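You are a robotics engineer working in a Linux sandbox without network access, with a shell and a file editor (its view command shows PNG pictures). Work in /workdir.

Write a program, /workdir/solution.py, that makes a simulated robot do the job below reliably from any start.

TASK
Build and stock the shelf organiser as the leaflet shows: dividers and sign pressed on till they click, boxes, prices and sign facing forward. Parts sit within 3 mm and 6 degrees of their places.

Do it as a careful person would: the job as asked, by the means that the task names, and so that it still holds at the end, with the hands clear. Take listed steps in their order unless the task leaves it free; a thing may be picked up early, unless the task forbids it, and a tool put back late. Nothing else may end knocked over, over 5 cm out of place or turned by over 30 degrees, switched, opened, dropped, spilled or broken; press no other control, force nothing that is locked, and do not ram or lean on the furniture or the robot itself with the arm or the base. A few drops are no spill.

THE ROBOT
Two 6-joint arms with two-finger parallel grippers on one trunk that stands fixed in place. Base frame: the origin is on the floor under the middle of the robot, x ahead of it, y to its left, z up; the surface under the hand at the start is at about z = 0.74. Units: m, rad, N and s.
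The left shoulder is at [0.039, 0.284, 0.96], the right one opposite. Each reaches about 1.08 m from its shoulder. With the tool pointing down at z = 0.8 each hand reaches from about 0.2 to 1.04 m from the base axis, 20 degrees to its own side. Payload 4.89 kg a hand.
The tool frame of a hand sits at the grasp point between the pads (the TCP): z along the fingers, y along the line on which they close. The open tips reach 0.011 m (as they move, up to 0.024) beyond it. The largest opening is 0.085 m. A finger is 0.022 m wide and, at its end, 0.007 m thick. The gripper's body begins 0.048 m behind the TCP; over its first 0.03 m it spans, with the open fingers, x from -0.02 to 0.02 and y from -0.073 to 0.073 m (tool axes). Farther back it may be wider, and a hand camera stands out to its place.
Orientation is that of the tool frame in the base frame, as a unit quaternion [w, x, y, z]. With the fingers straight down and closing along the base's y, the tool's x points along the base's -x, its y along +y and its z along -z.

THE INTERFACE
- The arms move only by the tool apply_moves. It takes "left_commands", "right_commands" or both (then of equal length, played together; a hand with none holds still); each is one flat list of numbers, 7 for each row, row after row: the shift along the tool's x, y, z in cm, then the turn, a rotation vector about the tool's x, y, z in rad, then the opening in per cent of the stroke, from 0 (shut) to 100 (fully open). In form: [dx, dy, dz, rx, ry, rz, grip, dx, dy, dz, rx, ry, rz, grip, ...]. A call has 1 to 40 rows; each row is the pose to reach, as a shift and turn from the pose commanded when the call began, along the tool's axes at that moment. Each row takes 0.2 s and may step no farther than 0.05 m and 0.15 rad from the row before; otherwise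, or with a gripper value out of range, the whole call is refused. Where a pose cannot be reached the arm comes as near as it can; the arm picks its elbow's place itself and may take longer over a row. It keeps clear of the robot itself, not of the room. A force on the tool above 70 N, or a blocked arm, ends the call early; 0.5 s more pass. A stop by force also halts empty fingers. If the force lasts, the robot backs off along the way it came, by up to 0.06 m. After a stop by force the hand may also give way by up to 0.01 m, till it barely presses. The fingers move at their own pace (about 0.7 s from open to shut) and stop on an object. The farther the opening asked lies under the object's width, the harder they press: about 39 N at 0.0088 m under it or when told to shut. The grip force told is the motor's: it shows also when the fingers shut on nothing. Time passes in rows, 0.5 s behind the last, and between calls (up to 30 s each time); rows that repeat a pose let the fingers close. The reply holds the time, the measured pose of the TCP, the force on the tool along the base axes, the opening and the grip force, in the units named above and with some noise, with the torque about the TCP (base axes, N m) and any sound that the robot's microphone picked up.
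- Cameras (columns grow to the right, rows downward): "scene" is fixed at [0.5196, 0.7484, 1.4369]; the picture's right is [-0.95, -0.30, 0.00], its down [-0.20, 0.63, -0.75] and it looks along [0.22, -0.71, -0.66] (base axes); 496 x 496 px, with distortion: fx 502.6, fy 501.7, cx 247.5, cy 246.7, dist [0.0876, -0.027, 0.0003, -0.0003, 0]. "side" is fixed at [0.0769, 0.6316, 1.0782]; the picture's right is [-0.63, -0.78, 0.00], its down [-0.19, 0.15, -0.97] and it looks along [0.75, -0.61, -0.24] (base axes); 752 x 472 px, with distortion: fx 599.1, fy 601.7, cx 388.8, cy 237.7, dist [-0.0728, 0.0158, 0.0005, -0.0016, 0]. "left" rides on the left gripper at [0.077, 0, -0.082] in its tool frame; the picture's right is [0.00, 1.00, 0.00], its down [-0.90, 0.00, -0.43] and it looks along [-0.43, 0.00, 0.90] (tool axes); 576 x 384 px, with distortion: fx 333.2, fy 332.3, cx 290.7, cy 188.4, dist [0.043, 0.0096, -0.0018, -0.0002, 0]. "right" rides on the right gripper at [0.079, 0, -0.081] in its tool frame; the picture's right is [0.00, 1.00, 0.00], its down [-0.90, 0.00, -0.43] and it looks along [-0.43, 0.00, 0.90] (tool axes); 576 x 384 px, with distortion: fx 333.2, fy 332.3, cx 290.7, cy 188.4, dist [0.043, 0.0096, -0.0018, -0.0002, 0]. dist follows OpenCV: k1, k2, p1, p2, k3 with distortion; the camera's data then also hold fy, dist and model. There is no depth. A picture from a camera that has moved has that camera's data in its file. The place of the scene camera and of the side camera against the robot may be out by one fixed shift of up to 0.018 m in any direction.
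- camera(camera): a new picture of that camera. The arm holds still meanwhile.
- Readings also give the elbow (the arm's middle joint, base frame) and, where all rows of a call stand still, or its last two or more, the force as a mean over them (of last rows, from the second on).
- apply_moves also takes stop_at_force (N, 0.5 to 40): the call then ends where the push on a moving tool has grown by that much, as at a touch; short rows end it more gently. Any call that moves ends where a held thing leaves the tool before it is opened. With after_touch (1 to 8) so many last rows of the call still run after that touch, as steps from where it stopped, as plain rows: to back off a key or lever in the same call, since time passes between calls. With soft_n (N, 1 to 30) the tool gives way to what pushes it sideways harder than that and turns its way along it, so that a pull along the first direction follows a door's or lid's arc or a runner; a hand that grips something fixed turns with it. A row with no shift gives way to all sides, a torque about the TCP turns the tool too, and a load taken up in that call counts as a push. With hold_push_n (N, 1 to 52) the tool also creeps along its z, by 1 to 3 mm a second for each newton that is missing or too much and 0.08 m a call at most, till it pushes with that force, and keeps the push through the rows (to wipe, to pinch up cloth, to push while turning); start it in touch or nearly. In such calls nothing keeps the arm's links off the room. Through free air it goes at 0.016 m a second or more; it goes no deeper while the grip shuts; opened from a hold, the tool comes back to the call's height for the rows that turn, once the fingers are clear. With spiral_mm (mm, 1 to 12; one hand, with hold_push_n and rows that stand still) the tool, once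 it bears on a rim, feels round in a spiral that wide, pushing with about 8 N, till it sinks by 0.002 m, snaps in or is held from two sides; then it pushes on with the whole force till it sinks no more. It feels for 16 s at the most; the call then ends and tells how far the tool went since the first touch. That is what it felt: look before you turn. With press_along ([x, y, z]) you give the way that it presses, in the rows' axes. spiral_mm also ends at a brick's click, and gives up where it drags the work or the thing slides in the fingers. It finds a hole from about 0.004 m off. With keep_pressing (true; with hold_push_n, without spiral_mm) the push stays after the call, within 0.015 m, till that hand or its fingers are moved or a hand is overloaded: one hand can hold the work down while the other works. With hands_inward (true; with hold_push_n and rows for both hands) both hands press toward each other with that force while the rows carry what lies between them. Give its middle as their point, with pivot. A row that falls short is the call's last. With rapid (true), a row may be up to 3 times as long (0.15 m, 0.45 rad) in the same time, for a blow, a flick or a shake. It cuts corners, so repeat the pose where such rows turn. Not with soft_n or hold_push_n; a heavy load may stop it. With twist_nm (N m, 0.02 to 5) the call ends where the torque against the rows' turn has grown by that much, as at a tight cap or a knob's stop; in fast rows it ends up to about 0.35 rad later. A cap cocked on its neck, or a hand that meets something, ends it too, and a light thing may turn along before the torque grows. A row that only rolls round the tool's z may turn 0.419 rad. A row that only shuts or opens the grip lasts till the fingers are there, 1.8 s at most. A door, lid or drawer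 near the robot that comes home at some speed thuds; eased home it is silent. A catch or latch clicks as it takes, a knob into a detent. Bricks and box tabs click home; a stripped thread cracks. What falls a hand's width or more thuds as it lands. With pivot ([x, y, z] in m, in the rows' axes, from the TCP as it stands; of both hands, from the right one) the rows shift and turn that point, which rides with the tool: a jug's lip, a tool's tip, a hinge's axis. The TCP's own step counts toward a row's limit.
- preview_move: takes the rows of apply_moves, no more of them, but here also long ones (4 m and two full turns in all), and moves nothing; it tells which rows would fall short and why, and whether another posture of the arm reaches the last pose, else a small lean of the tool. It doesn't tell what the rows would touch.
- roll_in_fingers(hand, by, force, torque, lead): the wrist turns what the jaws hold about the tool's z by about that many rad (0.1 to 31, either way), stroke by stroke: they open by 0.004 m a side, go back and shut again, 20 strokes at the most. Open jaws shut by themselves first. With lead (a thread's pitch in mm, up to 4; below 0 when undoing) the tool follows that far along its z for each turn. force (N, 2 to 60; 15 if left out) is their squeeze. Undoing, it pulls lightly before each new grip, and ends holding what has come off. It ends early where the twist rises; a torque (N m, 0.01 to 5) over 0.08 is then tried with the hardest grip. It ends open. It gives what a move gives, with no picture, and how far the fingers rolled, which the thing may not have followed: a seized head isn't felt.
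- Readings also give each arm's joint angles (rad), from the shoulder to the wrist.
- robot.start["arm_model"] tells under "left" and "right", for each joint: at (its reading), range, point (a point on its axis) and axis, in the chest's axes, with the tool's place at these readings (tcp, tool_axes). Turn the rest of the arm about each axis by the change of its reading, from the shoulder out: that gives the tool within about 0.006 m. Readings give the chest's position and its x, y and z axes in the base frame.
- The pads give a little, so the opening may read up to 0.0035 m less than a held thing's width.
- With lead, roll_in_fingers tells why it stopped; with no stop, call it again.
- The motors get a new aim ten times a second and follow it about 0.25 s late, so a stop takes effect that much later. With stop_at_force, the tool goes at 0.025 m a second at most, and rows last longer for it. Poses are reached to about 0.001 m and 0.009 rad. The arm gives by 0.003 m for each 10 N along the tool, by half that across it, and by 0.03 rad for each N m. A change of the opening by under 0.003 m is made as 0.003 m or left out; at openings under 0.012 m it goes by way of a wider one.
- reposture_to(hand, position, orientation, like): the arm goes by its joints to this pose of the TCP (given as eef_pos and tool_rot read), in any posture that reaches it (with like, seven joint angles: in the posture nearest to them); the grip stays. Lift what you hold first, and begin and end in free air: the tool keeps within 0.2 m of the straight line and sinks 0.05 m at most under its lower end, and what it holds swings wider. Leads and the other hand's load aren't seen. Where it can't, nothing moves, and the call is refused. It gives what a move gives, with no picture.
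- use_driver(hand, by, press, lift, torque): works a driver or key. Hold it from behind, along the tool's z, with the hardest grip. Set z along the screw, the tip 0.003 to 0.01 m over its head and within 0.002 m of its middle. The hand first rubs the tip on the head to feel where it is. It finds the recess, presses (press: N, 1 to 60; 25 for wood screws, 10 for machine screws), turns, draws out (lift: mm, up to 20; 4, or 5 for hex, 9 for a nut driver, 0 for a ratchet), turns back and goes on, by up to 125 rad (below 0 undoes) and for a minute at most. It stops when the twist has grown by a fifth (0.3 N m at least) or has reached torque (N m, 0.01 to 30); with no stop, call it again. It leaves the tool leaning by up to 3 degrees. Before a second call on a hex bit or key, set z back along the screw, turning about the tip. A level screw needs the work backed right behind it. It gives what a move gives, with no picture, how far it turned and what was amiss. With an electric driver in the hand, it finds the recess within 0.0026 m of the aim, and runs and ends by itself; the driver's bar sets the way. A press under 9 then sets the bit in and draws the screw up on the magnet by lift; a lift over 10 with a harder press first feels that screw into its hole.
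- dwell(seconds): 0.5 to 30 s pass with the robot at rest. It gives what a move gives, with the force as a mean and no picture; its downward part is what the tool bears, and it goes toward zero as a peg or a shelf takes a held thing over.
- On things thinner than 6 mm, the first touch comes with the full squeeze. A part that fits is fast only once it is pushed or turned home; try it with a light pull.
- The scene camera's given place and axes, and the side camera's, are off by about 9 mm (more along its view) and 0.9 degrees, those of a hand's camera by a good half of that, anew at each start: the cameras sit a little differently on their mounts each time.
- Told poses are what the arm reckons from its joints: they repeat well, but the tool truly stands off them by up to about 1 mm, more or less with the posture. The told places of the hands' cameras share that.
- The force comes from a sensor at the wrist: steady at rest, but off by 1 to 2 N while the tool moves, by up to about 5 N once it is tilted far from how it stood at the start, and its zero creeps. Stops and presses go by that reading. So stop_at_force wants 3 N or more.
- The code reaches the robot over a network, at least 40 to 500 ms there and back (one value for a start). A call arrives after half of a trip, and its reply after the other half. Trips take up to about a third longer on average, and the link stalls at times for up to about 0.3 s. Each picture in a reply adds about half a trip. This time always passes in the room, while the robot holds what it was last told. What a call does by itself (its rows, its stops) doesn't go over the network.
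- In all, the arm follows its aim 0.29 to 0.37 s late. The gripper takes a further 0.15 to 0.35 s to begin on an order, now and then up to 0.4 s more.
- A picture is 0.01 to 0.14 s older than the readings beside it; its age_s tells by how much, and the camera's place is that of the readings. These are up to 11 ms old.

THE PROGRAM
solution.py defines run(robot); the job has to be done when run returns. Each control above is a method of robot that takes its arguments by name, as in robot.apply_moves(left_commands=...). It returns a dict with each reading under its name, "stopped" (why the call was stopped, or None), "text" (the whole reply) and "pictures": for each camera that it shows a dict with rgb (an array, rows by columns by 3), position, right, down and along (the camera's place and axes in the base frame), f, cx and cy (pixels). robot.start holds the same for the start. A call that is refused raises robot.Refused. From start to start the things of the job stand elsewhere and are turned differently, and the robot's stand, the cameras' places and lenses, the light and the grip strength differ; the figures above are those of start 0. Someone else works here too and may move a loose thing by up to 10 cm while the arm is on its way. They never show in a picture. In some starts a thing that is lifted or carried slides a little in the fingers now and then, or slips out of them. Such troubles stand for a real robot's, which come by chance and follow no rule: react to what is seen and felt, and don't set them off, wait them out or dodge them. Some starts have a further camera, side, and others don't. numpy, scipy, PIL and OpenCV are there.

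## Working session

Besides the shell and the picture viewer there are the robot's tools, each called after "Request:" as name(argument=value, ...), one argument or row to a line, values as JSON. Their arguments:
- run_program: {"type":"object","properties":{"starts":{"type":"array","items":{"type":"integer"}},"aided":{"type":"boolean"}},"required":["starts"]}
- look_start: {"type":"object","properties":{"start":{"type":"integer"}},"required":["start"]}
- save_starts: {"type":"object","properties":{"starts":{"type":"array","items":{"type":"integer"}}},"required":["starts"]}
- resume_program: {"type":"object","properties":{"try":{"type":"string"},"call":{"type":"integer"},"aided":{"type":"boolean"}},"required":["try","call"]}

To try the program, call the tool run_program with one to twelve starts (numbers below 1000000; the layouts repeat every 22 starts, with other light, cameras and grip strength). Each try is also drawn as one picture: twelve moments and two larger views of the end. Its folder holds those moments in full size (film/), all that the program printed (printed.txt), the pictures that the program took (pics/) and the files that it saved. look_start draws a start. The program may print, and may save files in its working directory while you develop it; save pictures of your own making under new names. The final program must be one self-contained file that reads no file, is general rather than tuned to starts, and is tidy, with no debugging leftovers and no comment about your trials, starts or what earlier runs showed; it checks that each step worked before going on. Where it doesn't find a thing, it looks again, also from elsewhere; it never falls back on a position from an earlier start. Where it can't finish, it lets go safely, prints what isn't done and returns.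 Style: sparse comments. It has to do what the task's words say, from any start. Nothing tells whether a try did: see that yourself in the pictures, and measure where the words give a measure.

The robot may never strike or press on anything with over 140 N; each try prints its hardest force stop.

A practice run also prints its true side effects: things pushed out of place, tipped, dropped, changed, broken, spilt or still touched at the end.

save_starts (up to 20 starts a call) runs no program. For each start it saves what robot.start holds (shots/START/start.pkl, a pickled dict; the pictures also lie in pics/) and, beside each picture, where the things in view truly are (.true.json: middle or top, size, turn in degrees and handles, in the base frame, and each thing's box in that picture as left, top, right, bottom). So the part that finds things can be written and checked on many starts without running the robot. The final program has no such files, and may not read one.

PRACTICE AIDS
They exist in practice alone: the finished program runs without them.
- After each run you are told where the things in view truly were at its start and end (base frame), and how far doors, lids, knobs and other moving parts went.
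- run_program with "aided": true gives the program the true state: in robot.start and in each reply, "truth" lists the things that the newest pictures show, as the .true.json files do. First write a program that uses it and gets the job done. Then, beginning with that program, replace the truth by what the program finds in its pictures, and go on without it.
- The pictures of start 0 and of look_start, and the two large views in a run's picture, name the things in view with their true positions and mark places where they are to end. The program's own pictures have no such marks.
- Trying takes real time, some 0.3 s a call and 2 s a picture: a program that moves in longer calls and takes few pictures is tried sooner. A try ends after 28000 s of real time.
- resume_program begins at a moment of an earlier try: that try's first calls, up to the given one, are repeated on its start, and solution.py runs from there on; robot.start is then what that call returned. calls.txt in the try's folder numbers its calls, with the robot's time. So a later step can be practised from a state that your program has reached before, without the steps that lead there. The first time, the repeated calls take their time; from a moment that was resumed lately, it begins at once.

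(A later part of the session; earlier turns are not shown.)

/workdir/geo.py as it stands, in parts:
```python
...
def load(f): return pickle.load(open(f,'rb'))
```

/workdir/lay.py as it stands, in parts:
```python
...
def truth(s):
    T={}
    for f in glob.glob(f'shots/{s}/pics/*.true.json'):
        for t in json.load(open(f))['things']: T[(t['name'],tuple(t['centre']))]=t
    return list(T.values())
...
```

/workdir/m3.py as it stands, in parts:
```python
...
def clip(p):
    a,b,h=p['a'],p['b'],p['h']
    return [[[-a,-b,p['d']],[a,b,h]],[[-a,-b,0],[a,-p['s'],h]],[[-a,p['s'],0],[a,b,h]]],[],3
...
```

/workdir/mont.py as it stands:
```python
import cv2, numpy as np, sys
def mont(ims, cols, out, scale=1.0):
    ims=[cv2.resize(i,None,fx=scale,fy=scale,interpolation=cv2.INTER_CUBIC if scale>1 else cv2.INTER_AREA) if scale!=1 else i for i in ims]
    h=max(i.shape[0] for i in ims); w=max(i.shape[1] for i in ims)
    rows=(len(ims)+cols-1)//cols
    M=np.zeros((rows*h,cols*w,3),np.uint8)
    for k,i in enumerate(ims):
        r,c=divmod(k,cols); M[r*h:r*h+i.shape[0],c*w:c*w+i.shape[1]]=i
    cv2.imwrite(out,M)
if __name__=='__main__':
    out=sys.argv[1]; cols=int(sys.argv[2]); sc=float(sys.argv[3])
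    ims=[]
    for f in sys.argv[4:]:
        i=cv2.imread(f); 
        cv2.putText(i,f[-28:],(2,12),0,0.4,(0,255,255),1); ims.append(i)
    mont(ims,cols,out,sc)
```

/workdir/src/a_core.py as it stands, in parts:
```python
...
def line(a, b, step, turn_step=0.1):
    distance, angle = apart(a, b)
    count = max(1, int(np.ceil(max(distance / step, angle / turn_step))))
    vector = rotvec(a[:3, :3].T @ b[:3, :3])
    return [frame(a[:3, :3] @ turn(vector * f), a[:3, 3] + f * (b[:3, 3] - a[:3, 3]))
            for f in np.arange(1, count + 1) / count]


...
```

Request:
run_program(
  starts=[0,1,2,3,4,5,6,7,8,9,10],
  aided=true,
)

```text
start 0: the program ran to its end; ended at 103 s after 48 calls; force stops 0; side effects: none; picture: runs/009_start0/film.png
truly, at the start (base frame, m): shelf organiser base middle [0.876, -0.032, 0.75], turned 95.0 degrees; clear front stop middle [0.656, 0.287, 0.776], turned -78.0 degrees; clear front stop middle [0.7, 0.296, 0.776], turned -78.0 degrees; clear front stop middle [0.744, 0.306, 0.776], turned -78.0 degrees; grey back stop middle [0.679, 0.186, 0.786], turned -78.0 degrees; grey back stop middle [0.723, 0.195, 0.786], turned -78.0 degrees; grey back stop middle [0.767, 0.204, 0.786], turned -78.0 degrees; pink rose mask box middle [1.038, -0.03, 0.8], turned 73.0 degrees; pink rose mask box middle [0.89, -0.409, 0.8], turned -115.0 degrees; pink price clip middle [0.805, -0.485, 0.758], turned -157.0 degrees; teal sea spray box middle [0.814, -0.555, 0.8], turned -115.0 degrees; teal sea spray box middle [0.716, -0.449, 0.8], turned -38.0 degrees; teal price clip middle [0.942, -0.23, 0.758], turned 91.0 degrees; orange ginger tonic box middle [0.681, -0.544, 0.8], turned 153.0 degrees; orange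 ginger tonic box middle [0.776, -0.277, 0.8], turned 161.0 degrees; orange price clip middle [0.681, -0.105, 0.758], turned 64.0 degrees
truly, at the end (base frame, m): shelf organiser base middle [0.876, -0.032, 0.75], turned 95.0 degrees; clear front stop middle [0.656, 0.287, 0.776], turned -78.0 degrees; clear front stop middle [0.7, 0.296, 0.776], turned -78.0 degrees; clear front stop middle [0.744, 0.306, 0.776], turned -78.0 degrees; grey back stop middle [0.679, 0.186, 0.786], turned -78.0 degrees; grey back stop middle [0.723, 0.195, 0.786], turned -78.0 degrees; grey back stop middle [0.767, 0.204, 0.786], turned -78.0 degrees; pink rose mask box middle [1.038, -0.03, 0.8], turned 73.0 degrees; pink rose mask box middle [0.89, -0.409, 0.8], turned -115.0 degrees; pink price clip middle [0.805, -0.485, 0.758], turned -157.0 degrees; teal sea spray box middle [0.814, -0.555, 0.8], turned -115.0 degrees; teal sea spray box middle [0.716, -0.449, 0.8], turned -38.0 degrees; teal price clip middle [0.942, -0.23, 0.758], turned 91.0 degrees; orange ginger tonic box middle [0.681, -0.544, 0.8], turned 153.0 degrees; orange ginger tonic box middle [0.776, -0.277, 0.8], turned 161.0 degrees; orange price clip middle [0.681, -0.105, 0.758], turned 64.0 degrees
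left cal None 1.14 0.0044
right cal None 1.02 0.0025

start 1: the program ran to its end; ended at 90 s after 48 calls; force stops 0; side effects: none; picture: runs/009_start1/film.png
truly, at the start (base frame, m): shelf organiser base middle [0.762, 0.111, 0.75], turned -14.0 degrees; clear front stop middle [0.661, 0.452, 0.776], turned -99.0 degrees; clear front stop middle [0.706, 0.445, 0.776], turned -99.0 degrees; clear front stop middle [0.75, 0.438, 0.776], turned -99.0 degrees; grey back stop middle [0.647, 0.349, 0.786], turned -99.0 degrees; grey back stop middle [0.692, 0.342, 0.786], turned -99.0 degrees; grey back stop middle [0.736, 0.335, 0.786], turned -99.0 degrees; pink rose mask box middle [0.972, 0.005, 0.8], turned 104.0 degrees; pink rose mask box middle [0.894, -0.466, 0.8], turned -106.0 degrees; pink price clip middle [0.664, -0.383, 0.758], turned 39.0 degrees; teal sea spray box middle [1.061, -0.167, 0.8], turned -52.0 degrees; teal sea spray box middle [0.786, -0.407, 0.8], turned 10.0 degrees; teal price clip middle [0.732, -0.182, 0.758], turned 170.0 degrees; orange ginger tonic box middle [0.735, -0.256, 0.8], turned -97.0 degrees; orange ginger tonic box middle [0.815, -0.108, 0.8], turned -66.0 degrees; orange price clip middle [0.624, -0.236, 0.758], turned 94.0 degrees
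truly, at the end (base frame, m): shelf organiser base middle [0.762, 0.111, 0.75], turned -14.0 degrees; clear front stop middle [0.661, 0.452, 0.776], turned -99.0 degrees; clear front stop middle [0.706, 0.445, 0.776], turned -99.0 degrees; clear front stop middle [0.75, 0.438, 0.776], turned -99.0 degrees; grey back stop middle [0.647, 0.349, 0.786], turned -99.0 degrees; grey back stop middle [0.692, 0.342, 0.786], turned -99.0 degrees; grey back stop middle [0.736, 0.335, 0.786], turned -99.0 degrees; pink rose mask box middle [0.972, 0.005, 0.8], turned 104.0 degrees; pink rose mask box middle [0.894, -0.466, 0.8], turned -106.0 degrees; pink price clip middle [0.664, -0.383, 0.758], turned 39.0 degrees; teal sea spray box middle [1.061, -0.167, 0.8], turned -52.0 degrees; teal sea spray box middle [0.786, -0.407, 0.8], turned 10.0 degrees; teal price clip middle [0.732, -0.182, 0.758], turned 170.0 degrees; orange ginger tonic box middle [0.735, -0.256, 0.8], turned -97.0 degrees; orange ginger tonic box middle [0.815, -0.108, 0.8], turned -66.0 degrees; orange price clip middle [0.624, -0.236, 0.758], turned 94.0 degrees

start 2: the program ran to its end; ended at 94 s after 48 calls; force stops 0; side effects: none; picture: runs/009_start2/film.png
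truly, at the start (base frame, m): shelf organiser base middle [0.845, 0.07, 0.75], turned -90.0 degrees; clear front stop middle [0.701, 0.425, 0.776], turned -89.0 degrees; clear front stop middle [0.746, 0.426, 0.776], turned -89.0 degrees; clear front stop middle [0.791, 0.426, 0.776], turned -89.0 degrees; grey back stop middle [0.703, 0.321, 0.786], turned -89.0 degrees; grey back stop middle [0.748, 0.322, 0.786], turned -89.0 degrees; grey back stop middle [0.793, 0.322, 0.786], turned -89.0 degrees; pink rose mask box middle [0.835, -0.246, 0.8], turned 9.0 degrees; pink rose mask box middle [0.728, -0.34, 0.8], turned 112.0 degrees; pink price clip middle [0.741, -0.255, 0.758], turned 8.0 degrees; teal sea spray box middle [0.912, -0.405, 0.8], turned 121.0 degrees; teal sea spray box middle [0.804, -0.389, 0.8], turned 6.0 degrees; teal price clip middle [0.671, 0.131, 0.758], turned 59.0 degrees; orange ginger tonic box middle [0.879, -0.162, 0.8], turned -177.0 degrees; orange ginger tonic box middle [0.657, -0.032, 0.8], turned -133.0 degrees; orange price clip middle [0.725, -0.157, 0.758], turned -4.0 degrees
truly, at the end (base frame, m): shelf organiser base middle [0.845, 0.07, 0.75], turned -90.0 degrees; clear front stop middle [0.701, 0.425, 0.776], turned -89.0 degrees; clear front stop middle [0.746, 0.426, 0.776], turned -89.0 degrees; clear front stop middle [0.791, 0.426, 0.776], turned -89.0 degrees; grey back stop middle [0.703, 0.321, 0.786], turned -89.0 degrees; grey back stop middle [0.748, 0.322, 0.786], turned -89.0 degrees; grey back stop middle [0.793, 0.322, 0.786], turned -89.0 degrees; pink rose mask box middle [0.835, -0.246, 0.8], turned 9.0 degrees; pink rose mask box middle [0.728, -0.34, 0.8], turned 112.0 degrees; pink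 price clip middle [0.741, -0.255, 0.758], turned 8.0 degrees; teal sea spray box middle [0.912, -0.405, 0.8], turned 121.0 degrees; teal sea spray box middle [0.804, -0.389, 0.8], turned 6.0 degrees; teal price clip middle [0.671, 0.131, 0.758], turned 59.0 degrees; orange ginger tonic box middle [0.879, -0.162, 0.8], turned -177.0 degrees; orange ginger tonic box middle [0.657, -0.032, 0.8], turned -133.0 degrees; orange price clip middle [0.725, -0.157, 0.758], turned -4.0 degrees

start 3: the program ran to its end; ended at 91 s after 48 calls; force stops 0; side effects: none; picture: runs/009_start3/film.png
truly, at the start (base frame, m): shelf organiser base middle [0.845, 0.1, 0.75], turned -90.0 degrees; clear front stop middle [0.685, 0.436, 0.776], turned -78.0 degrees; clear front stop middle [0.729, 0.445, 0.776], turned -78.0 degrees; clear front stop middle [0.772, 0.455, 0.776], turned -78.0 degrees; grey back stop middle [0.709, 0.335, 0.786], turned -78.0 degrees; grey back stop middle [0.753, 0.344, 0.786], turned -78.0 degrees; grey back stop middle [0.797, 0.354, 0.786], turned -78.0 degrees; pink rose mask box middle [0.784, -0.095, 0.8], turned 91.0 degrees; pink rose mask box middle [0.661, -0.196, 0.8], turned 35.0 degrees; pink price clip middle [1.017, -0.338, 0.758], turned -105.0 degrees; teal sea spray box middle [0.911, -0.223, 0.8], turned 159.0 degrees; teal sea spray box middle [0.756, -0.367, 0.8], turned -38.0 degrees; teal price clip middle [0.659, 0.011, 0.758], turned -93.0 degrees; orange ginger tonic box middle [0.822, -0.23, 0.8], turned 126.0 degrees; orange ginger tonic box middle [0.679, -0.069, 0.8], turned 57.0 degrees; orange price clip middle [0.759, -0.456, 0.758], turned 104.0 degrees
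truly, at the end (base frame, m): shelf organiser base middle [0.845, 0.1, 0.75], turned -90.0 degrees; clear front stop middle [0.685, 0.436, 0.776], turned -78.0 degrees; clear front stop middle [0.729, 0.445, 0.776], turned -78.0 degrees; clear front stop middle [0.772, 0.455, 0.776], turned -78.0 degrees; grey back stop middle [0.709, 0.335, 0.786], turned -78.0 degrees; grey back stop middle [0.753, 0.344, 0.786], turned -78.0 degrees; grey back stop middle [0.797, 0.354, 0.786], turned -78.0 degrees; pink rose mask box middle [0.784, -0.095, 0.8], turned 91.0 degrees; pink rose mask box middle [0.661, -0.196, 0.8], turned 35.0 degrees; pink price clip middle [1.017, -0.338, 0.758], turned -105.0 degrees; teal sea spray box middle [0.911, -0.223, 0.8], turned 159.0 degrees; teal sea spray box middle [0.756, -0.367, 0.8], turned -38.0 degrees; teal price clip middle [0.659, 0.011, 0.758], turned -93.0 degrees; orange ginger tonic box middle [0.822, -0.23, 0.8], turned 126.0 degrees; orange ginger tonic box middle [0.679, -0.069, 0.8], turned 57.0 degrees; orange price clip middle [0.759, -0.456, 0.758], turned 104.0 degrees
right survey None 1.04 0.0028

start 4: the program ran to its end; ended at 96 s after 48 calls; force stops 0; side effects: none; picture: runs/009_start4/film.png
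truly, at the start (base frame, m): shelf organiser base middle [0.897, 0.041, 0.75], turned -115.0 degrees; clear front stop middle [0.695, 0.408, 0.776], turned -98.0 degrees; clear front stop middle [0.739, 0.402, 0.776], turned -98.0 degrees; clear front stop middle [0.784, 0.396, 0.776], turned -98.0 degrees; grey back stop middle [0.683, 0.305, 0.786], turned -98.0 degrees; grey back stop middle [0.727, 0.299, 0.786], turned -98.0 degrees; grey back stop middle [0.772, 0.293, 0.786], turned -98.0 degrees; pink rose mask box middle [0.685, -0.03, 0.8], turned 179.0 degrees; pink rose mask box middle [0.715, -0.489, 0.8], turned 9.0 degrees; pink price clip middle [0.695, -0.274, 0.758], turned -39.0 degrees; teal sea spray box middle [0.763, -0.372, 0.8], turned 17.0 degrees; teal sea spray box middle [0.657, 0.092, 0.8], turned 95.0 degrees; teal price clip middle [0.939, -0.41, 0.758], turned -138.0 degrees; orange ginger tonic box middle [0.696, -0.187, 0.8], turned -85.0 degrees; orange ginger tonic box middle [0.823, -0.236, 0.8], turned -135.0 degrees; orange price clip middle [0.702, -0.11, 0.758], turned -53.0 degrees
truly, at the end (base frame, m): shelf organiser base middle [0.897, 0.041, 0.75], turned -115.0 degrees; clear front stop middle [0.695, 0.408, 0.776], turned -98.0 degrees; grey back stop middle [0.683, 0.305, 0.786], turned -98.0 degrees; grey back stop middle [0.727, 0.299, 0.786], turned -98.0 degrees; grey back stop middle [0.772, 0.293, 0.786], turned -98.0 degrees; pink rose mask box middle [0.685, -0.03, 0.8], turned 179.0 degrees; pink rose mask box middle [0.715, -0.489, 0.8], turned 9.0 degrees; pink price clip middle [0.695, -0.274, 0.758], turned -39.0 degrees; teal sea spray box middle [0.763, -0.372, 0.8], turned 17.0 degrees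; teal sea spray box middle [0.657, 0.092, 0.8], turned 95.0 degrees; teal price clip middle [0.939, -0.41, 0.758], turned -138.0 degrees; orange ginger tonic box middle [0.696, -0.187, 0.8], turned -85.0 degrees; orange ginger tonic box middle [0.823, -0.236, 0.8], turned -135.0 degrees; orange price clip middle [0.702, -0.11, 0.758], turned -53.0 degrees; lane divider middle [0.882, 0.511, 0.75], turned -156.0 degrees; lane divider middle [0.735, 0.507, 0.75], turned 98.0 degrees

start 5: the program ran to its end; ended at 98 s after 48 calls; force stops 0; side effects: none; picture: runs/009_start5/film.png
truly, at the start (base frame, m): shelf organiser base middle [0.821, 0.114, 0.75], turned 179.0 degrees; clear front stop middle [0.679, 0.463, 0.776], turned -100.0 degrees; clear front stop middle [0.724, 0.455, 0.776], turned -100.0 degrees; clear front stop middle [0.768, 0.447, 0.776], turned -100.0 degrees; grey back stop middle [0.663, 0.36, 0.786], turned -100.0 degrees; grey back stop middle [0.708, 0.352, 0.786], turned -100.0 degrees; grey back stop middle [0.752, 0.344, 0.786], turned -100.0 degrees; pink rose mask box middle [0.882, -0.086, 0.8], turned -30.0 degrees; pink rose mask box middle [0.663, -0.333, 0.8], turned -64.0 degrees; pink price clip middle [0.703, -0.078, 0.758], turned -40.0 degrees; teal sea spray box middle [1.016, -0.285, 0.8], turned -4.0 degrees; teal sea spray box middle [0.999, -0.047, 0.8], turned -113.0 degrees; teal price clip middle [0.766, -0.113, 0.758], turned -74.0 degrees; orange ginger tonic box middle [0.836, -0.192, 0.8], turned -122.0 degrees; orange ginger tonic box middle [0.748, -0.241, 0.8], turned 129.0 degrees; orange price clip middle [0.772, -0.472, 0.758], turned 46.0 degrees
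truly, at the end (base frame, m): shelf organiser base middle [0.821, 0.114, 0.75], turned 179.0 degrees; clear front stop middle [0.679, 0.463, 0.776], turned -100.0 degrees; clear front stop middle [0.724, 0.455, 0.776], turned -100.0 degrees; clear front stop middle [0.768, 0.447, 0.776], turned -100.0 degrees; grey back stop middle [0.663, 0.36, 0.786], turned -100.0 degrees; grey back stop middle [0.708, 0.352, 0.786], turned -100.0 degrees; grey back stop middle [0.752, 0.344, 0.786], turned -100.0 degrees; pink rose mask box middle [0.882, -0.086, 0.8], turned -30.0 degrees; pink rose mask box middle [0.663, -0.333, 0.8], turned -64.0 degrees; pink price clip middle [0.703, -0.078, 0.758], turned -40.0 degrees; teal sea spray box middle [1.016, -0.285, 0.8], turned -4.0 degrees; teal sea spray box middle [0.999, -0.047, 0.8], turned -113.0 degrees; teal price clip middle [0.766, -0.113, 0.758], turned -74.0 degrees; orange ginger tonic box middle [0.836, -0.192, 0.8], turned -122.0 degrees; orange ginger tonic box middle [0.748, -0.241, 0.8], turned 129.0 degrees; orange price clip middle [0.772, -0.472, 0.758], turned 46.0 degrees
left cal None 1.15 0.0028
left None None 1.0 0.0049

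start 6: the program ran to its end; ended at 102 s after 48 calls; force stops 0; side effects: none; picture: runs/009_start6/film.png
truly, at the start (base frame, m): shelf organiser base middle [0.878, 0.047, 0.75], turned 21.0 degrees; clear front stop middle [0.706, 0.355, 0.776], turned -90.0 degrees; clear front stop middle [0.751, 0.355, 0.776], turned -90.0 degrees; clear front stop middle [0.796, 0.355, 0.776], turned -90.0 degrees; grey back stop middle [0.707, 0.251, 0.786], turned -90.0 degrees; grey back stop middle [0.752, 0.251, 0.786], turned -90.0 degrees; grey back stop middle [0.797, 0.251, 0.786], turned -90.0 degrees; pink rose mask box middle [0.788, -0.176, 0.8], turned -127.0 degrees; pink rose mask box middle [0.886, -0.462, 0.8], turned 104.0 degrees; pink price clip middle [0.779, -0.278, 0.758], turned -144.0 degrees; teal sea spray box middle [1.028, -0.146, 0.8], turned -90.0 degrees; teal sea spray box middle [0.889, -0.271, 0.8], turned 67.0 degrees; teal price clip middle [0.86, -0.135, 0.758], turned -128.0 degrees; orange ginger tonic box middle [0.684, -0.357, 0.8], turned -141.0 degrees; orange ginger tonic box middle [0.806, -0.458, 0.8], turned -116.0 degrees; orange price clip middle [0.689, -0.14, 0.758], turned 61.0 degrees
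truly, at the end (base frame, m): shelf organiser base middle [0.878, 0.047, 0.75], turned 21.0 degrees; clear front stop middle [0.706, 0.355, 0.776], turned -90.0 degrees; clear front stop middle [0.751, 0.355, 0.776], turned -90.0 degrees; clear front stop middle [0.796, 0.355, 0.776], turned -90.0 degrees; grey back stop middle [0.707, 0.251, 0.786], turned -90.0 degrees; grey back stop middle [0.752, 0.251, 0.786], turned -90.0 degrees; grey back stop middle [0.797, 0.251, 0.786], turned -90.0 degrees; pink rose mask box middle [0.788, -0.176, 0.8], turned -127.0 degrees; pink rose mask box middle [0.886, -0.462, 0.8], turned 104.0 degrees; pink price clip middle [0.779, -0.278, 0.758], turned -144.0 degrees; teal sea spray box middle [1.028, -0.146, 0.8], turned -90.0 degrees; teal sea spray box middle [0.889, -0.271, 0.8], turned 67.0 degrees; teal price clip middle [0.86, -0.135, 0.758], turned -128.0 degrees; orange ginger tonic box middle [0.684, -0.357, 0.8], turned -141.0 degrees; orange ginger tonic box middle [0.806, -0.458, 0.8], turned -116.0 degrees; orange price clip middle [0.689, -0.14, 0.758], turned 61.0 degrees
left cal None 1.07 0.0059
left cal None 1.06 0.0016

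start 7: the program ran to its end; ended at 102 s after 48 calls; force stops 0; side effects: none; picture: runs/009_start7/film.png
truly, at the start (base frame, m): shelf organiser base middle [0.809, 0.084, 0.75], turned -94.0 degrees; clear front stop middle [0.716, 0.42, 0.776], turned -96.0 degrees; clear front stop middle [0.761, 0.415, 0.776], turned -96.0 degrees; clear front stop middle [0.805, 0.41, 0.776], turned -96.0 degrees; grey back stop middle [0.706, 0.316, 0.786], turned -96.0 degrees; grey back stop middle [0.751, 0.311, 0.786], turned -96.0 degrees; grey back stop middle [0.796, 0.306, 0.786], turned -96.0 degrees; pink rose mask box middle [1.001, 0.062, 0.8], turned -10.0 degrees; pink rose mask box middle [0.83, -0.505, 0.8], turned 120.0 degrees; pink price clip middle [0.645, -0.037, 0.758], turned 72.0 degrees; teal sea spray box middle [0.817, -0.34, 0.8], turned -123.0 degrees; teal sea spray box middle [0.755, -0.157, 0.8], turned -171.0 degrees; teal price clip middle [0.678, -0.426, 0.758], turned -7.0 degrees; orange ginger tonic box middle [0.727, -0.239, 0.8], turned 80.0 degrees; orange ginger tonic box middle [0.969, -0.041, 0.8], turned -39.0 degrees; orange price clip middle [0.661, -0.177, 0.758], turned -98.0 degrees
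truly, at the end (base frame, m): shelf organiser base middle [0.809, 0.084, 0.75], turned -94.0 degrees; clear front stop middle [0.716, 0.42, 0.776], turned -96.0 degrees; clear front stop middle [0.761, 0.415, 0.776], turned -96.0 degrees; clear front stop middle [0.805, 0.41, 0.776], turned -96.0 degrees; grey back stop middle [0.706, 0.316, 0.786], turned -96.0 degrees; grey back stop middle [0.751, 0.311, 0.786], turned -96.0 degrees; grey back stop middle [0.796, 0.306, 0.786], turned -96.0 degrees; pink rose mask box middle [1.001, 0.062, 0.8], turned -10.0 degrees; pink rose mask box middle [0.83, -0.505, 0.8], turned 120.0 degrees; pink price clip middle [0.645, -0.037, 0.758], turned 72.0 degrees; teal sea spray box middle [0.817, -0.34, 0.8], turned -123.0 degrees; teal sea spray box middle [0.755, -0.157, 0.8], turned -171.0 degrees; teal price clip middle [0.678, -0.426, 0.758], turned -7.0 degrees; orange ginger tonic box middle [0.727, -0.239, 0.8], turned 80.0 degrees; orange ginger tonic box middle [0.969, -0.041, 0.8], turned -39.0 degrees; orange price clip middle [0.661, -0.177, 0.758], turned -98.0 degrees
right survey None 1.05 0.002
right cal None 1.13 0.005

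start 8: the program ran to its end; ended at 93 s after 48 calls; force stops 0; side effects: none; picture: runs/009_start8/film.png
truly, at the start (base frame, m): shelf organiser base middle [0.88, 0.01, 0.75], turned 174.0 degrees; clear front stop middle [0.735, 0.294, 0.776], turned -85.0 degrees; clear front stop middle [0.78, 0.298, 0.776], turned -85.0 degrees; clear front stop middle [0.825, 0.302, 0.776], turned -85.0 degrees; grey back stop middle [0.747, 0.19, 0.786], turned -85.0 degrees; grey back stop middle [0.792, 0.194, 0.786], turned -85.0 degrees; grey back stop middle [0.836, 0.199, 0.786], turned -85.0 degrees; pink rose mask box middle [0.851, -0.246, 0.8], turned 22.0 degrees; pink rose mask box middle [0.873, -0.37, 0.8], turned -42.0 degrees; pink price clip middle [0.789, -0.513, 0.758], turned -158.0 degrees; teal sea spray box middle [0.675, -0.39, 0.8], turned -55.0 degrees; teal sea spray box middle [0.707, -0.252, 0.8], turned -9.0 degrees; teal price clip middle [0.68, -0.089, 0.758], turned 16.0 degrees; orange ginger tonic box middle [1.083, -0.421, 0.8], turned -120.0 degrees; orange ginger tonic box middle [0.693, -0.535, 0.8], turned -69.0 degrees; orange price clip middle [0.742, -0.329, 0.758], turned -75.0 degrees
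truly, at the end (base frame, m): shelf organiser base middle [0.88, 0.01, 0.75], turned 174.0 degrees; clear front stop middle [0.735, 0.294, 0.776], turned -85.0 degrees; clear front stop middle [0.78, 0.298, 0.776], turned -85.0 degrees; clear front stop middle [0.825, 0.302, 0.776], turned -85.0 degrees; grey back stop middle [0.747, 0.19, 0.786], turned -85.0 degrees; grey back stop middle [0.792, 0.194, 0.786], turned -85.0 degrees; grey back stop middle [0.836, 0.199, 0.786], turned -85.0 degrees; pink rose mask box middle [0.851, -0.246, 0.8], turned 22.0 degrees; pink rose mask box middle [0.873, -0.37, 0.8], turned -42.0 degrees; pink price clip middle [0.789, -0.513, 0.758], turned -158.0 degrees; teal sea spray box middle [0.675, -0.39, 0.8], turned -55.0 degrees; teal sea spray box middle [0.707, -0.252, 0.8], turned -9.0 degrees; teal price clip middle [0.68, -0.089, 0.758], turned 16.0 degrees; orange ginger tonic box middle [1.083, -0.421, 0.8], turned -120.0 degrees; orange ginger tonic box middle [0.693, -0.535, 0.8], turned -69.0 degrees; orange price clip middle [0.742, -0.329, 0.758], turned -75.0 degrees

start 9: the program ran to its end; ended at 103 s after 46 calls; force stops 0; side effects: none; picture: runs/009_start9/film.png
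truly, at the start (base frame, m): shelf organiser base middle [0.878, -0.111, 0.75], turned -9.0 degrees; clear front stop middle [0.662, 0.335, 0.776], turned -94.0 degrees; clear front stop middle [0.707, 0.332, 0.776], turned -94.0 degrees; clear front stop middle [0.752, 0.329, 0.776], turned -94.0 degrees; grey back stop middle [0.657, 0.231, 0.786], turned -94.0 degrees; grey back stop middle [0.702, 0.228, 0.786], turned -94.0 degrees; grey back stop middle [0.747, 0.225, 0.786], turned -94.0 degrees; pink rose mask box middle [0.87, -0.28, 0.8], turned -78.0 degrees; pink rose mask box middle [0.758, -0.304, 0.8], turned -12.0 degrees; pink price clip middle [0.685, -0.437, 0.758], turned 141.0 degrees; teal sea spray box middle [0.865, -0.559, 0.8], turned -117.0 degrees; teal sea spray box middle [0.672, -0.269, 0.8], turned -16.0 degrees; teal price clip middle [0.883, -0.348, 0.758], turned -2.0 degrees; orange ginger tonic box middle [0.763, -0.427, 0.8], turned 174.0 degrees; orange ginger tonic box middle [0.654, -0.104, 0.8], turned 109.0 degrees; orange price clip middle [0.892, -0.445, 0.758], turned 121.0 degrees
truly, at the end (base frame, m): shelf organiser base middle [0.878, -0.111, 0.75], turned -9.0 degrees; clear front stop middle [0.662, 0.335, 0.776], turned -94.0 degrees; clear front stop middle [0.707, 0.332, 0.776], turned -94.0 degrees; clear front stop middle [0.752, 0.329, 0.776], turned -94.0 degrees; grey back stop middle [0.657, 0.231, 0.786], turned -94.0 degrees; grey back stop middle [0.702, 0.228, 0.786], turned -94.0 degrees; grey back stop middle [0.747, 0.225, 0.786], turned -94.0 degrees; pink rose mask box middle [0.87, -0.28, 0.8], turned -78.0 degrees; pink rose mask box middle [0.758, -0.304, 0.8], turned -12.0 degrees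; pink price clip middle [0.685, -0.437, 0.758], turned 141.0 degrees; teal sea spray box middle [0.865, -0.559, 0.8], turned -117.0 degrees; teal sea spray box middle [0.672, -0.269, 0.8], turned -16.0 degrees; teal price clip middle [0.883, -0.348, 0.758], turned -2.0 degrees; orange ginger tonic box middle [0.763, -0.427, 0.8], turned 174.0 degrees; orange ginger tonic box middle [0.654, -0.104, 0.8], turned 109.0 degrees; orange price clip middle [0.892, -0.445, 0.758], turned 121.0 degrees
left survey None 1.45 0.0028
unreach left cal [-0.12  1.11  0.24  0.2  -0.57 -0.03] 0.8108899665934801
left None None 1.0 0.0049

start 10: the program ran to its end; ended at 115 s after 48 calls; force stops 0; side effects: none; picture: runs/009_start10/film.png
truly, at the start (base frame, m): shelf organiser base middle [0.826, 0.091, 0.75], turned -89.0 degrees; clear front stop middle [0.671, 0.458, 0.776], turned -92.0 degrees; clear front stop middle [0.716, 0.457, 0.776], turned -92.0 degrees; clear front stop middle [0.761, 0.455, 0.776], turned -92.0 degrees; grey back stop middle [0.669, 0.354, 0.786], turned -92.0 degrees; grey back stop middle [0.714, 0.353, 0.786], turned -92.0 degrees; grey back stop middle [0.759, 0.351, 0.786], turned -92.0 degrees; pink rose mask box middle [1.02, -0.273, 0.8], turned 156.0 degrees; pink rose mask box middle [0.777, -0.297, 0.8], turned 52.0 degrees; pink price clip middle [0.836, -0.499, 0.758], turned 115.0 degrees; teal sea spray box middle [0.807, -0.414, 0.8], turned -130.0 degrees; teal sea spray box middle [1.032, 0.029, 0.8], turned -123.0 degrees; teal price clip middle [0.791, -0.103, 0.758], turned 4.0 degrees; orange ginger tonic box middle [0.67, -0.329, 0.8], turned 167.0 degrees; orange ginger tonic box middle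 [0.687, -0.116, 0.8], turned -73.0 degrees; orange price clip middle [0.967, -0.472, 0.758], turned 86.0 degrees
truly, at the end (base frame, m): shelf organiser base middle [0.826, 0.091, 0.75], turned -89.0 degrees; clear front stop middle [0.671, 0.458, 0.776], turned -92.0 degrees; clear front stop middle [0.716, 0.457, 0.776], turned -92.0 degrees; clear front stop middle [0.761, 0.455, 0.776], turned -92.0 degrees; grey back stop middle [0.669, 0.354, 0.786], turned -92.0 degrees; grey back stop middle [0.714, 0.353, 0.786], turned -92.0 degrees; grey back stop middle [0.759, 0.351, 0.786], turned -92.0 degrees; pink rose mask box middle [1.02, -0.273, 0.8], turned 156.0 degrees; pink rose mask box middle [0.777, -0.297, 0.8], turned 52.0 degrees; pink price clip middle [0.836, -0.499, 0.758], turned 115.0 degrees; teal sea spray box middle [0.807, -0.414, 0.8], turned -130.0 degrees; teal sea spray box middle [1.032, 0.029, 0.8], turned -123.0 degrees; teal price clip middle [0.791, -0.103, 0.758], turned 4.0 degrees; orange ginger tonic box middle [0.67, -0.329, 0.8], turned 167.0 degrees; orange ginger tonic box middle [0.687, -0.116, 0.8], turned -73.0 degrees; orange price clip middle [0.967, -0.472, 0.758], turned 86.0 degrees
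```

```bash
cd /workdir; cat > showv.py <<'E'
import sys,pickle,cv2
from mont import mont
V=pickle.load(open(sys.argv[1],'rb')); idx=eval(sys.argv[2]) if len(sys.argv)>2 else range(len(V))
ims=[]
for k in idx:
    i=cv2.imdecode(V[k]['pic']['png'],1)[...,::-1].copy(); cv2.putText(i,f"{k} {V[k]['side']} {V[k]['tag']}",(2,16),0,0.6,(0,255,255),1); ims.append(i)
mont(ims,int(sys.argv[3]) if len(sys.argv)>3 else 4,'tmp/a.png',float(sys.argv[4]) if len(sys.argv)>4 else 0.8)
E
python3 showv.py runs/009_start6/views.pkl 'range(22)' 4 0.75
```

```text
(no output)
```

View /workdir/tmp/a.png

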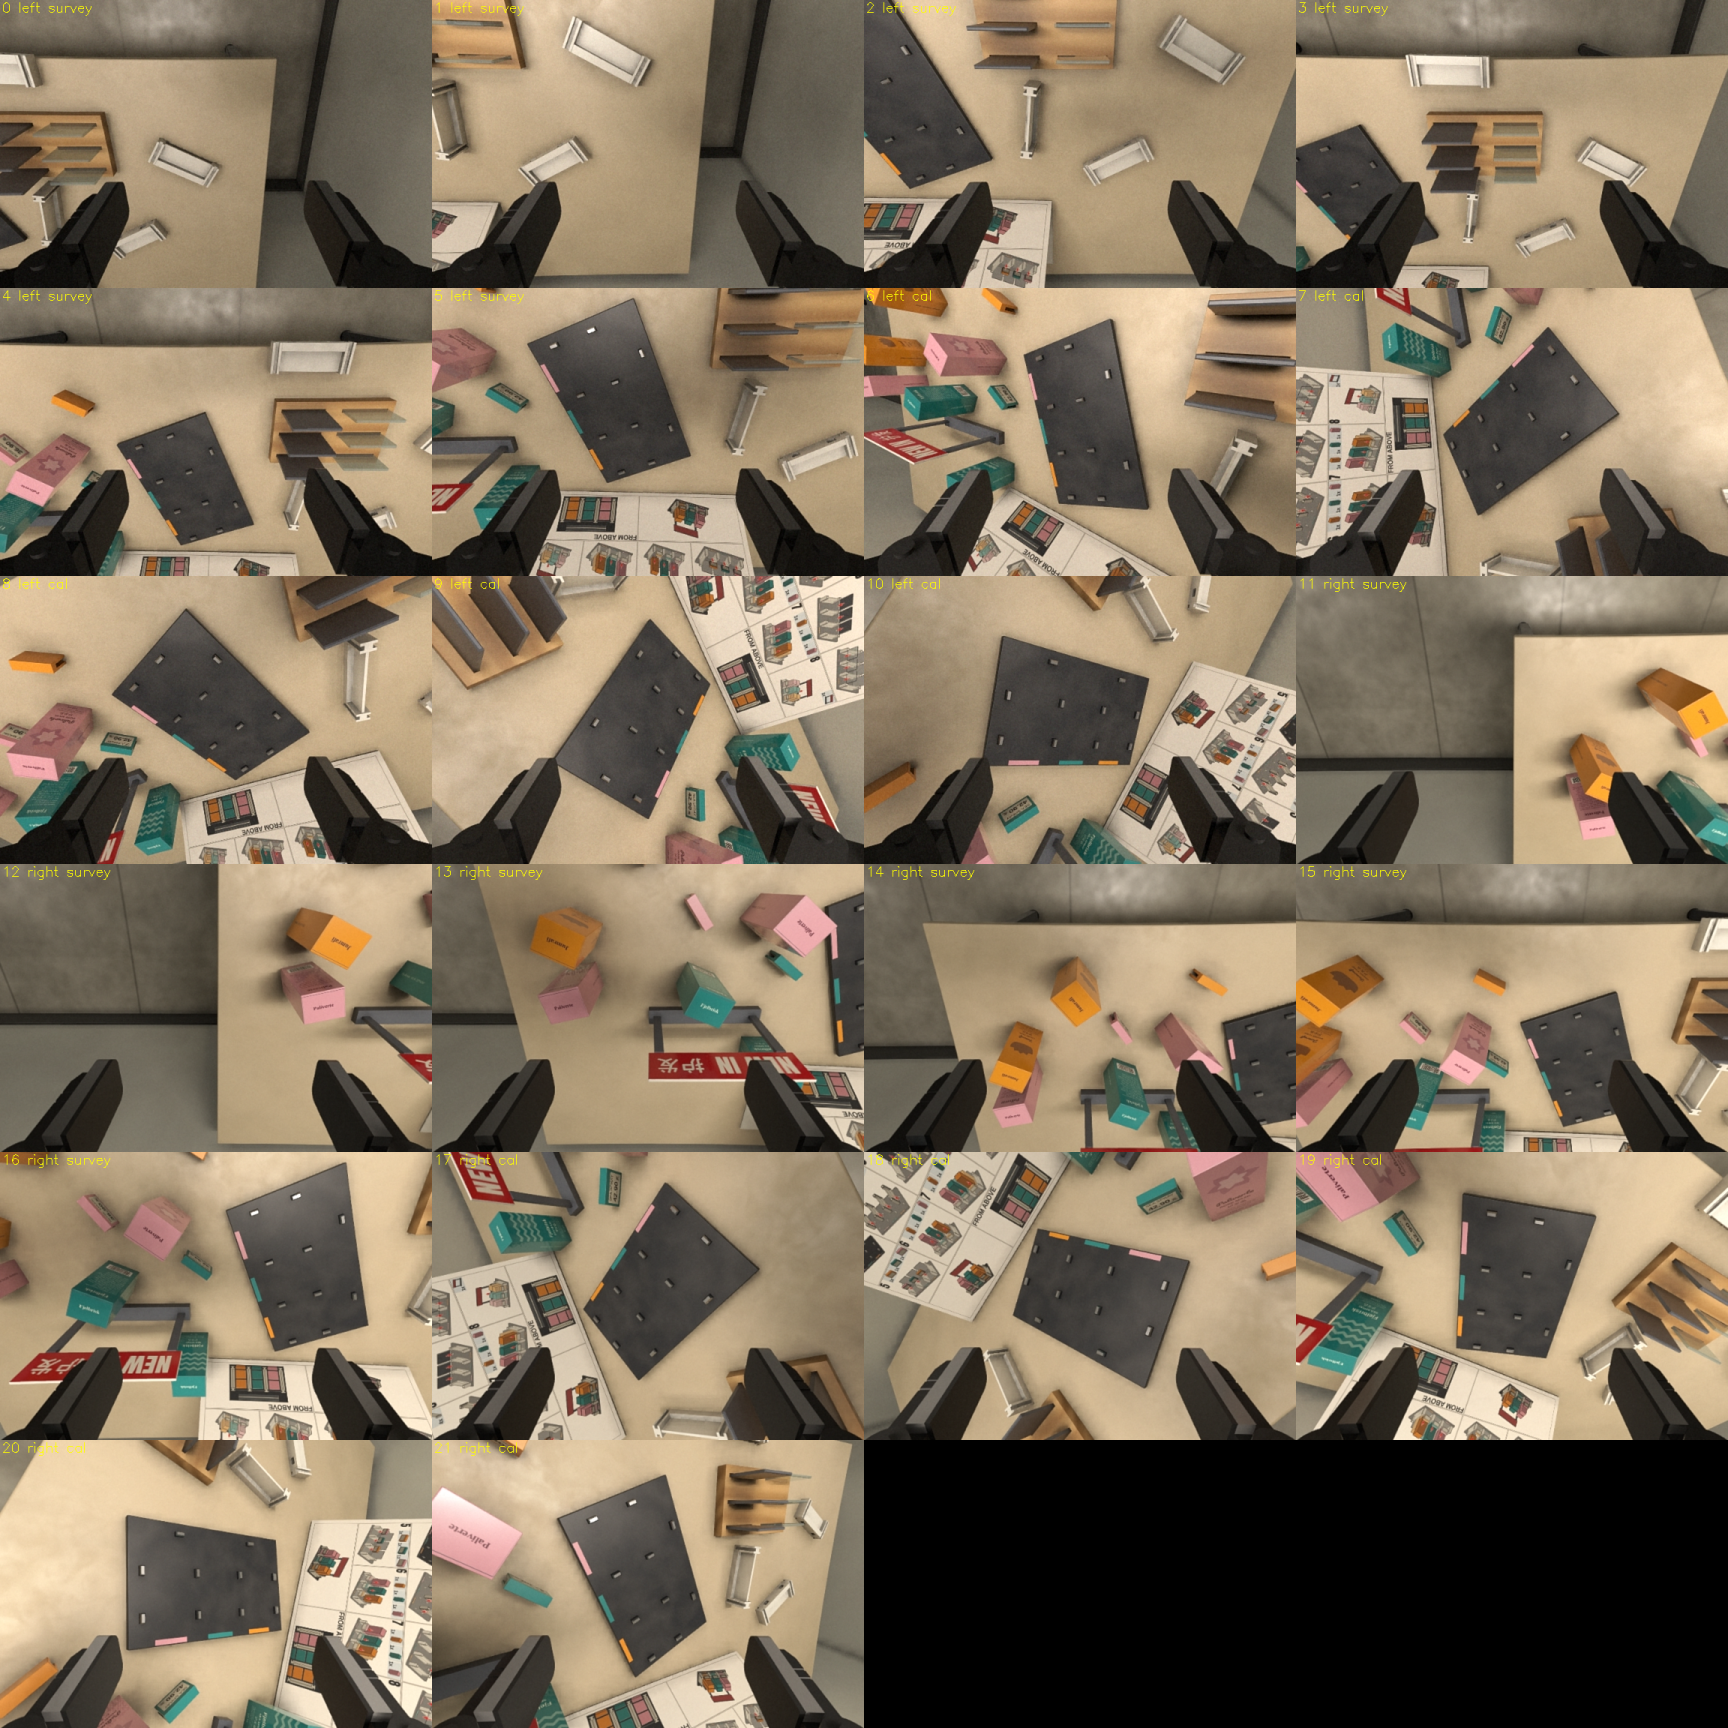

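```bash
cd /workdir
cat > tmp/col.py <<'E'
import pickle,cv2,numpy as np
from mont import mont
ims=[]
for s in (0,1,3,4,7,9):
    V=pickle.load(open(f'runs/009_start{s}/views.pkl','rb'))
    for side in('left','right'):
        A=[cv2.GaussianBlur(cv2.imdecode(v['pic']['png'],1).astype(np.float32),(0,0),1.0)[:230].reshape(-1,3)+4 for v in V if v['side']==side]
        A=np.log(np.concatenate(A)); a=A[:,0]-A[:,1]; b=(A[:,0]+A[:,1])/2-A[:,2]
        H,ea,eb=np.histogram2d(a,b,bins=(300,300),range=((-1.5,1.5),(-1,2)))
        i,j=np.unravel_index(cv2.GaussianBlur(H,(0,0),1).argmax(),H.shape); print(s,side,ea[i].round(2),eb[j].round(2))
        H2=np.histogram2d(a-ea[i],b-eb[j],bins=(290,290),range=((-1.6,1.3),(-1,1.9)))[0]
        im=cv2.applyColorMap(np.uint8(np.clip(np.log1p(H2)*30,0,255)),cv2.COLORMAP_JET)
        for t in np.arange(-1.5,1.3,.5): cv2.line(im,(0,int((t+1.6)*100)),(8,int((t+1.6)*100)),(255,255,255)); cv2.putText(im,str(t),(10,int((t+1.6)*100)+4),0,.35,(255,255,255))
        for t in np.arange(-.5,1.9,.5): cv2.line(im,(int((t+1)*100),282),(int((t+1)*100),290),(255,255,255)); cv2.putText(im,str(t),(int((t+1)*100)-8,280),0,.35,(255,255,255))
        ims.append(im)
mont(ims,4,'tmp/a.png',1.3)
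E
PYTHONPATH=. python3 tmp/col.py
```

```text
Traceback (most recent call last):
  File "/workdir/tmp/col.py", line 1, in <module>
    import pickle,cv2,numpy as np
ModuleNotFoundError: No module named 'cv2'
```

```bash
cd /workdir; echo $PYTHONPATH; cp tmp/col.py col.py; python3 col.py
```

```text
0 left 0.13 0.37
0 right 0.14 0.34
1 left 0.1 0.25
1 right 0.14 0.3
3 left 0.11 0.31
3 right 0.16 0.34
4 left 0.09 0.25
4 right 0.12 0.27
7 left 0.05 0.2
7 right 0.11 0.25
9 left 0.03 0.21
9 right 0.08 0.27
```

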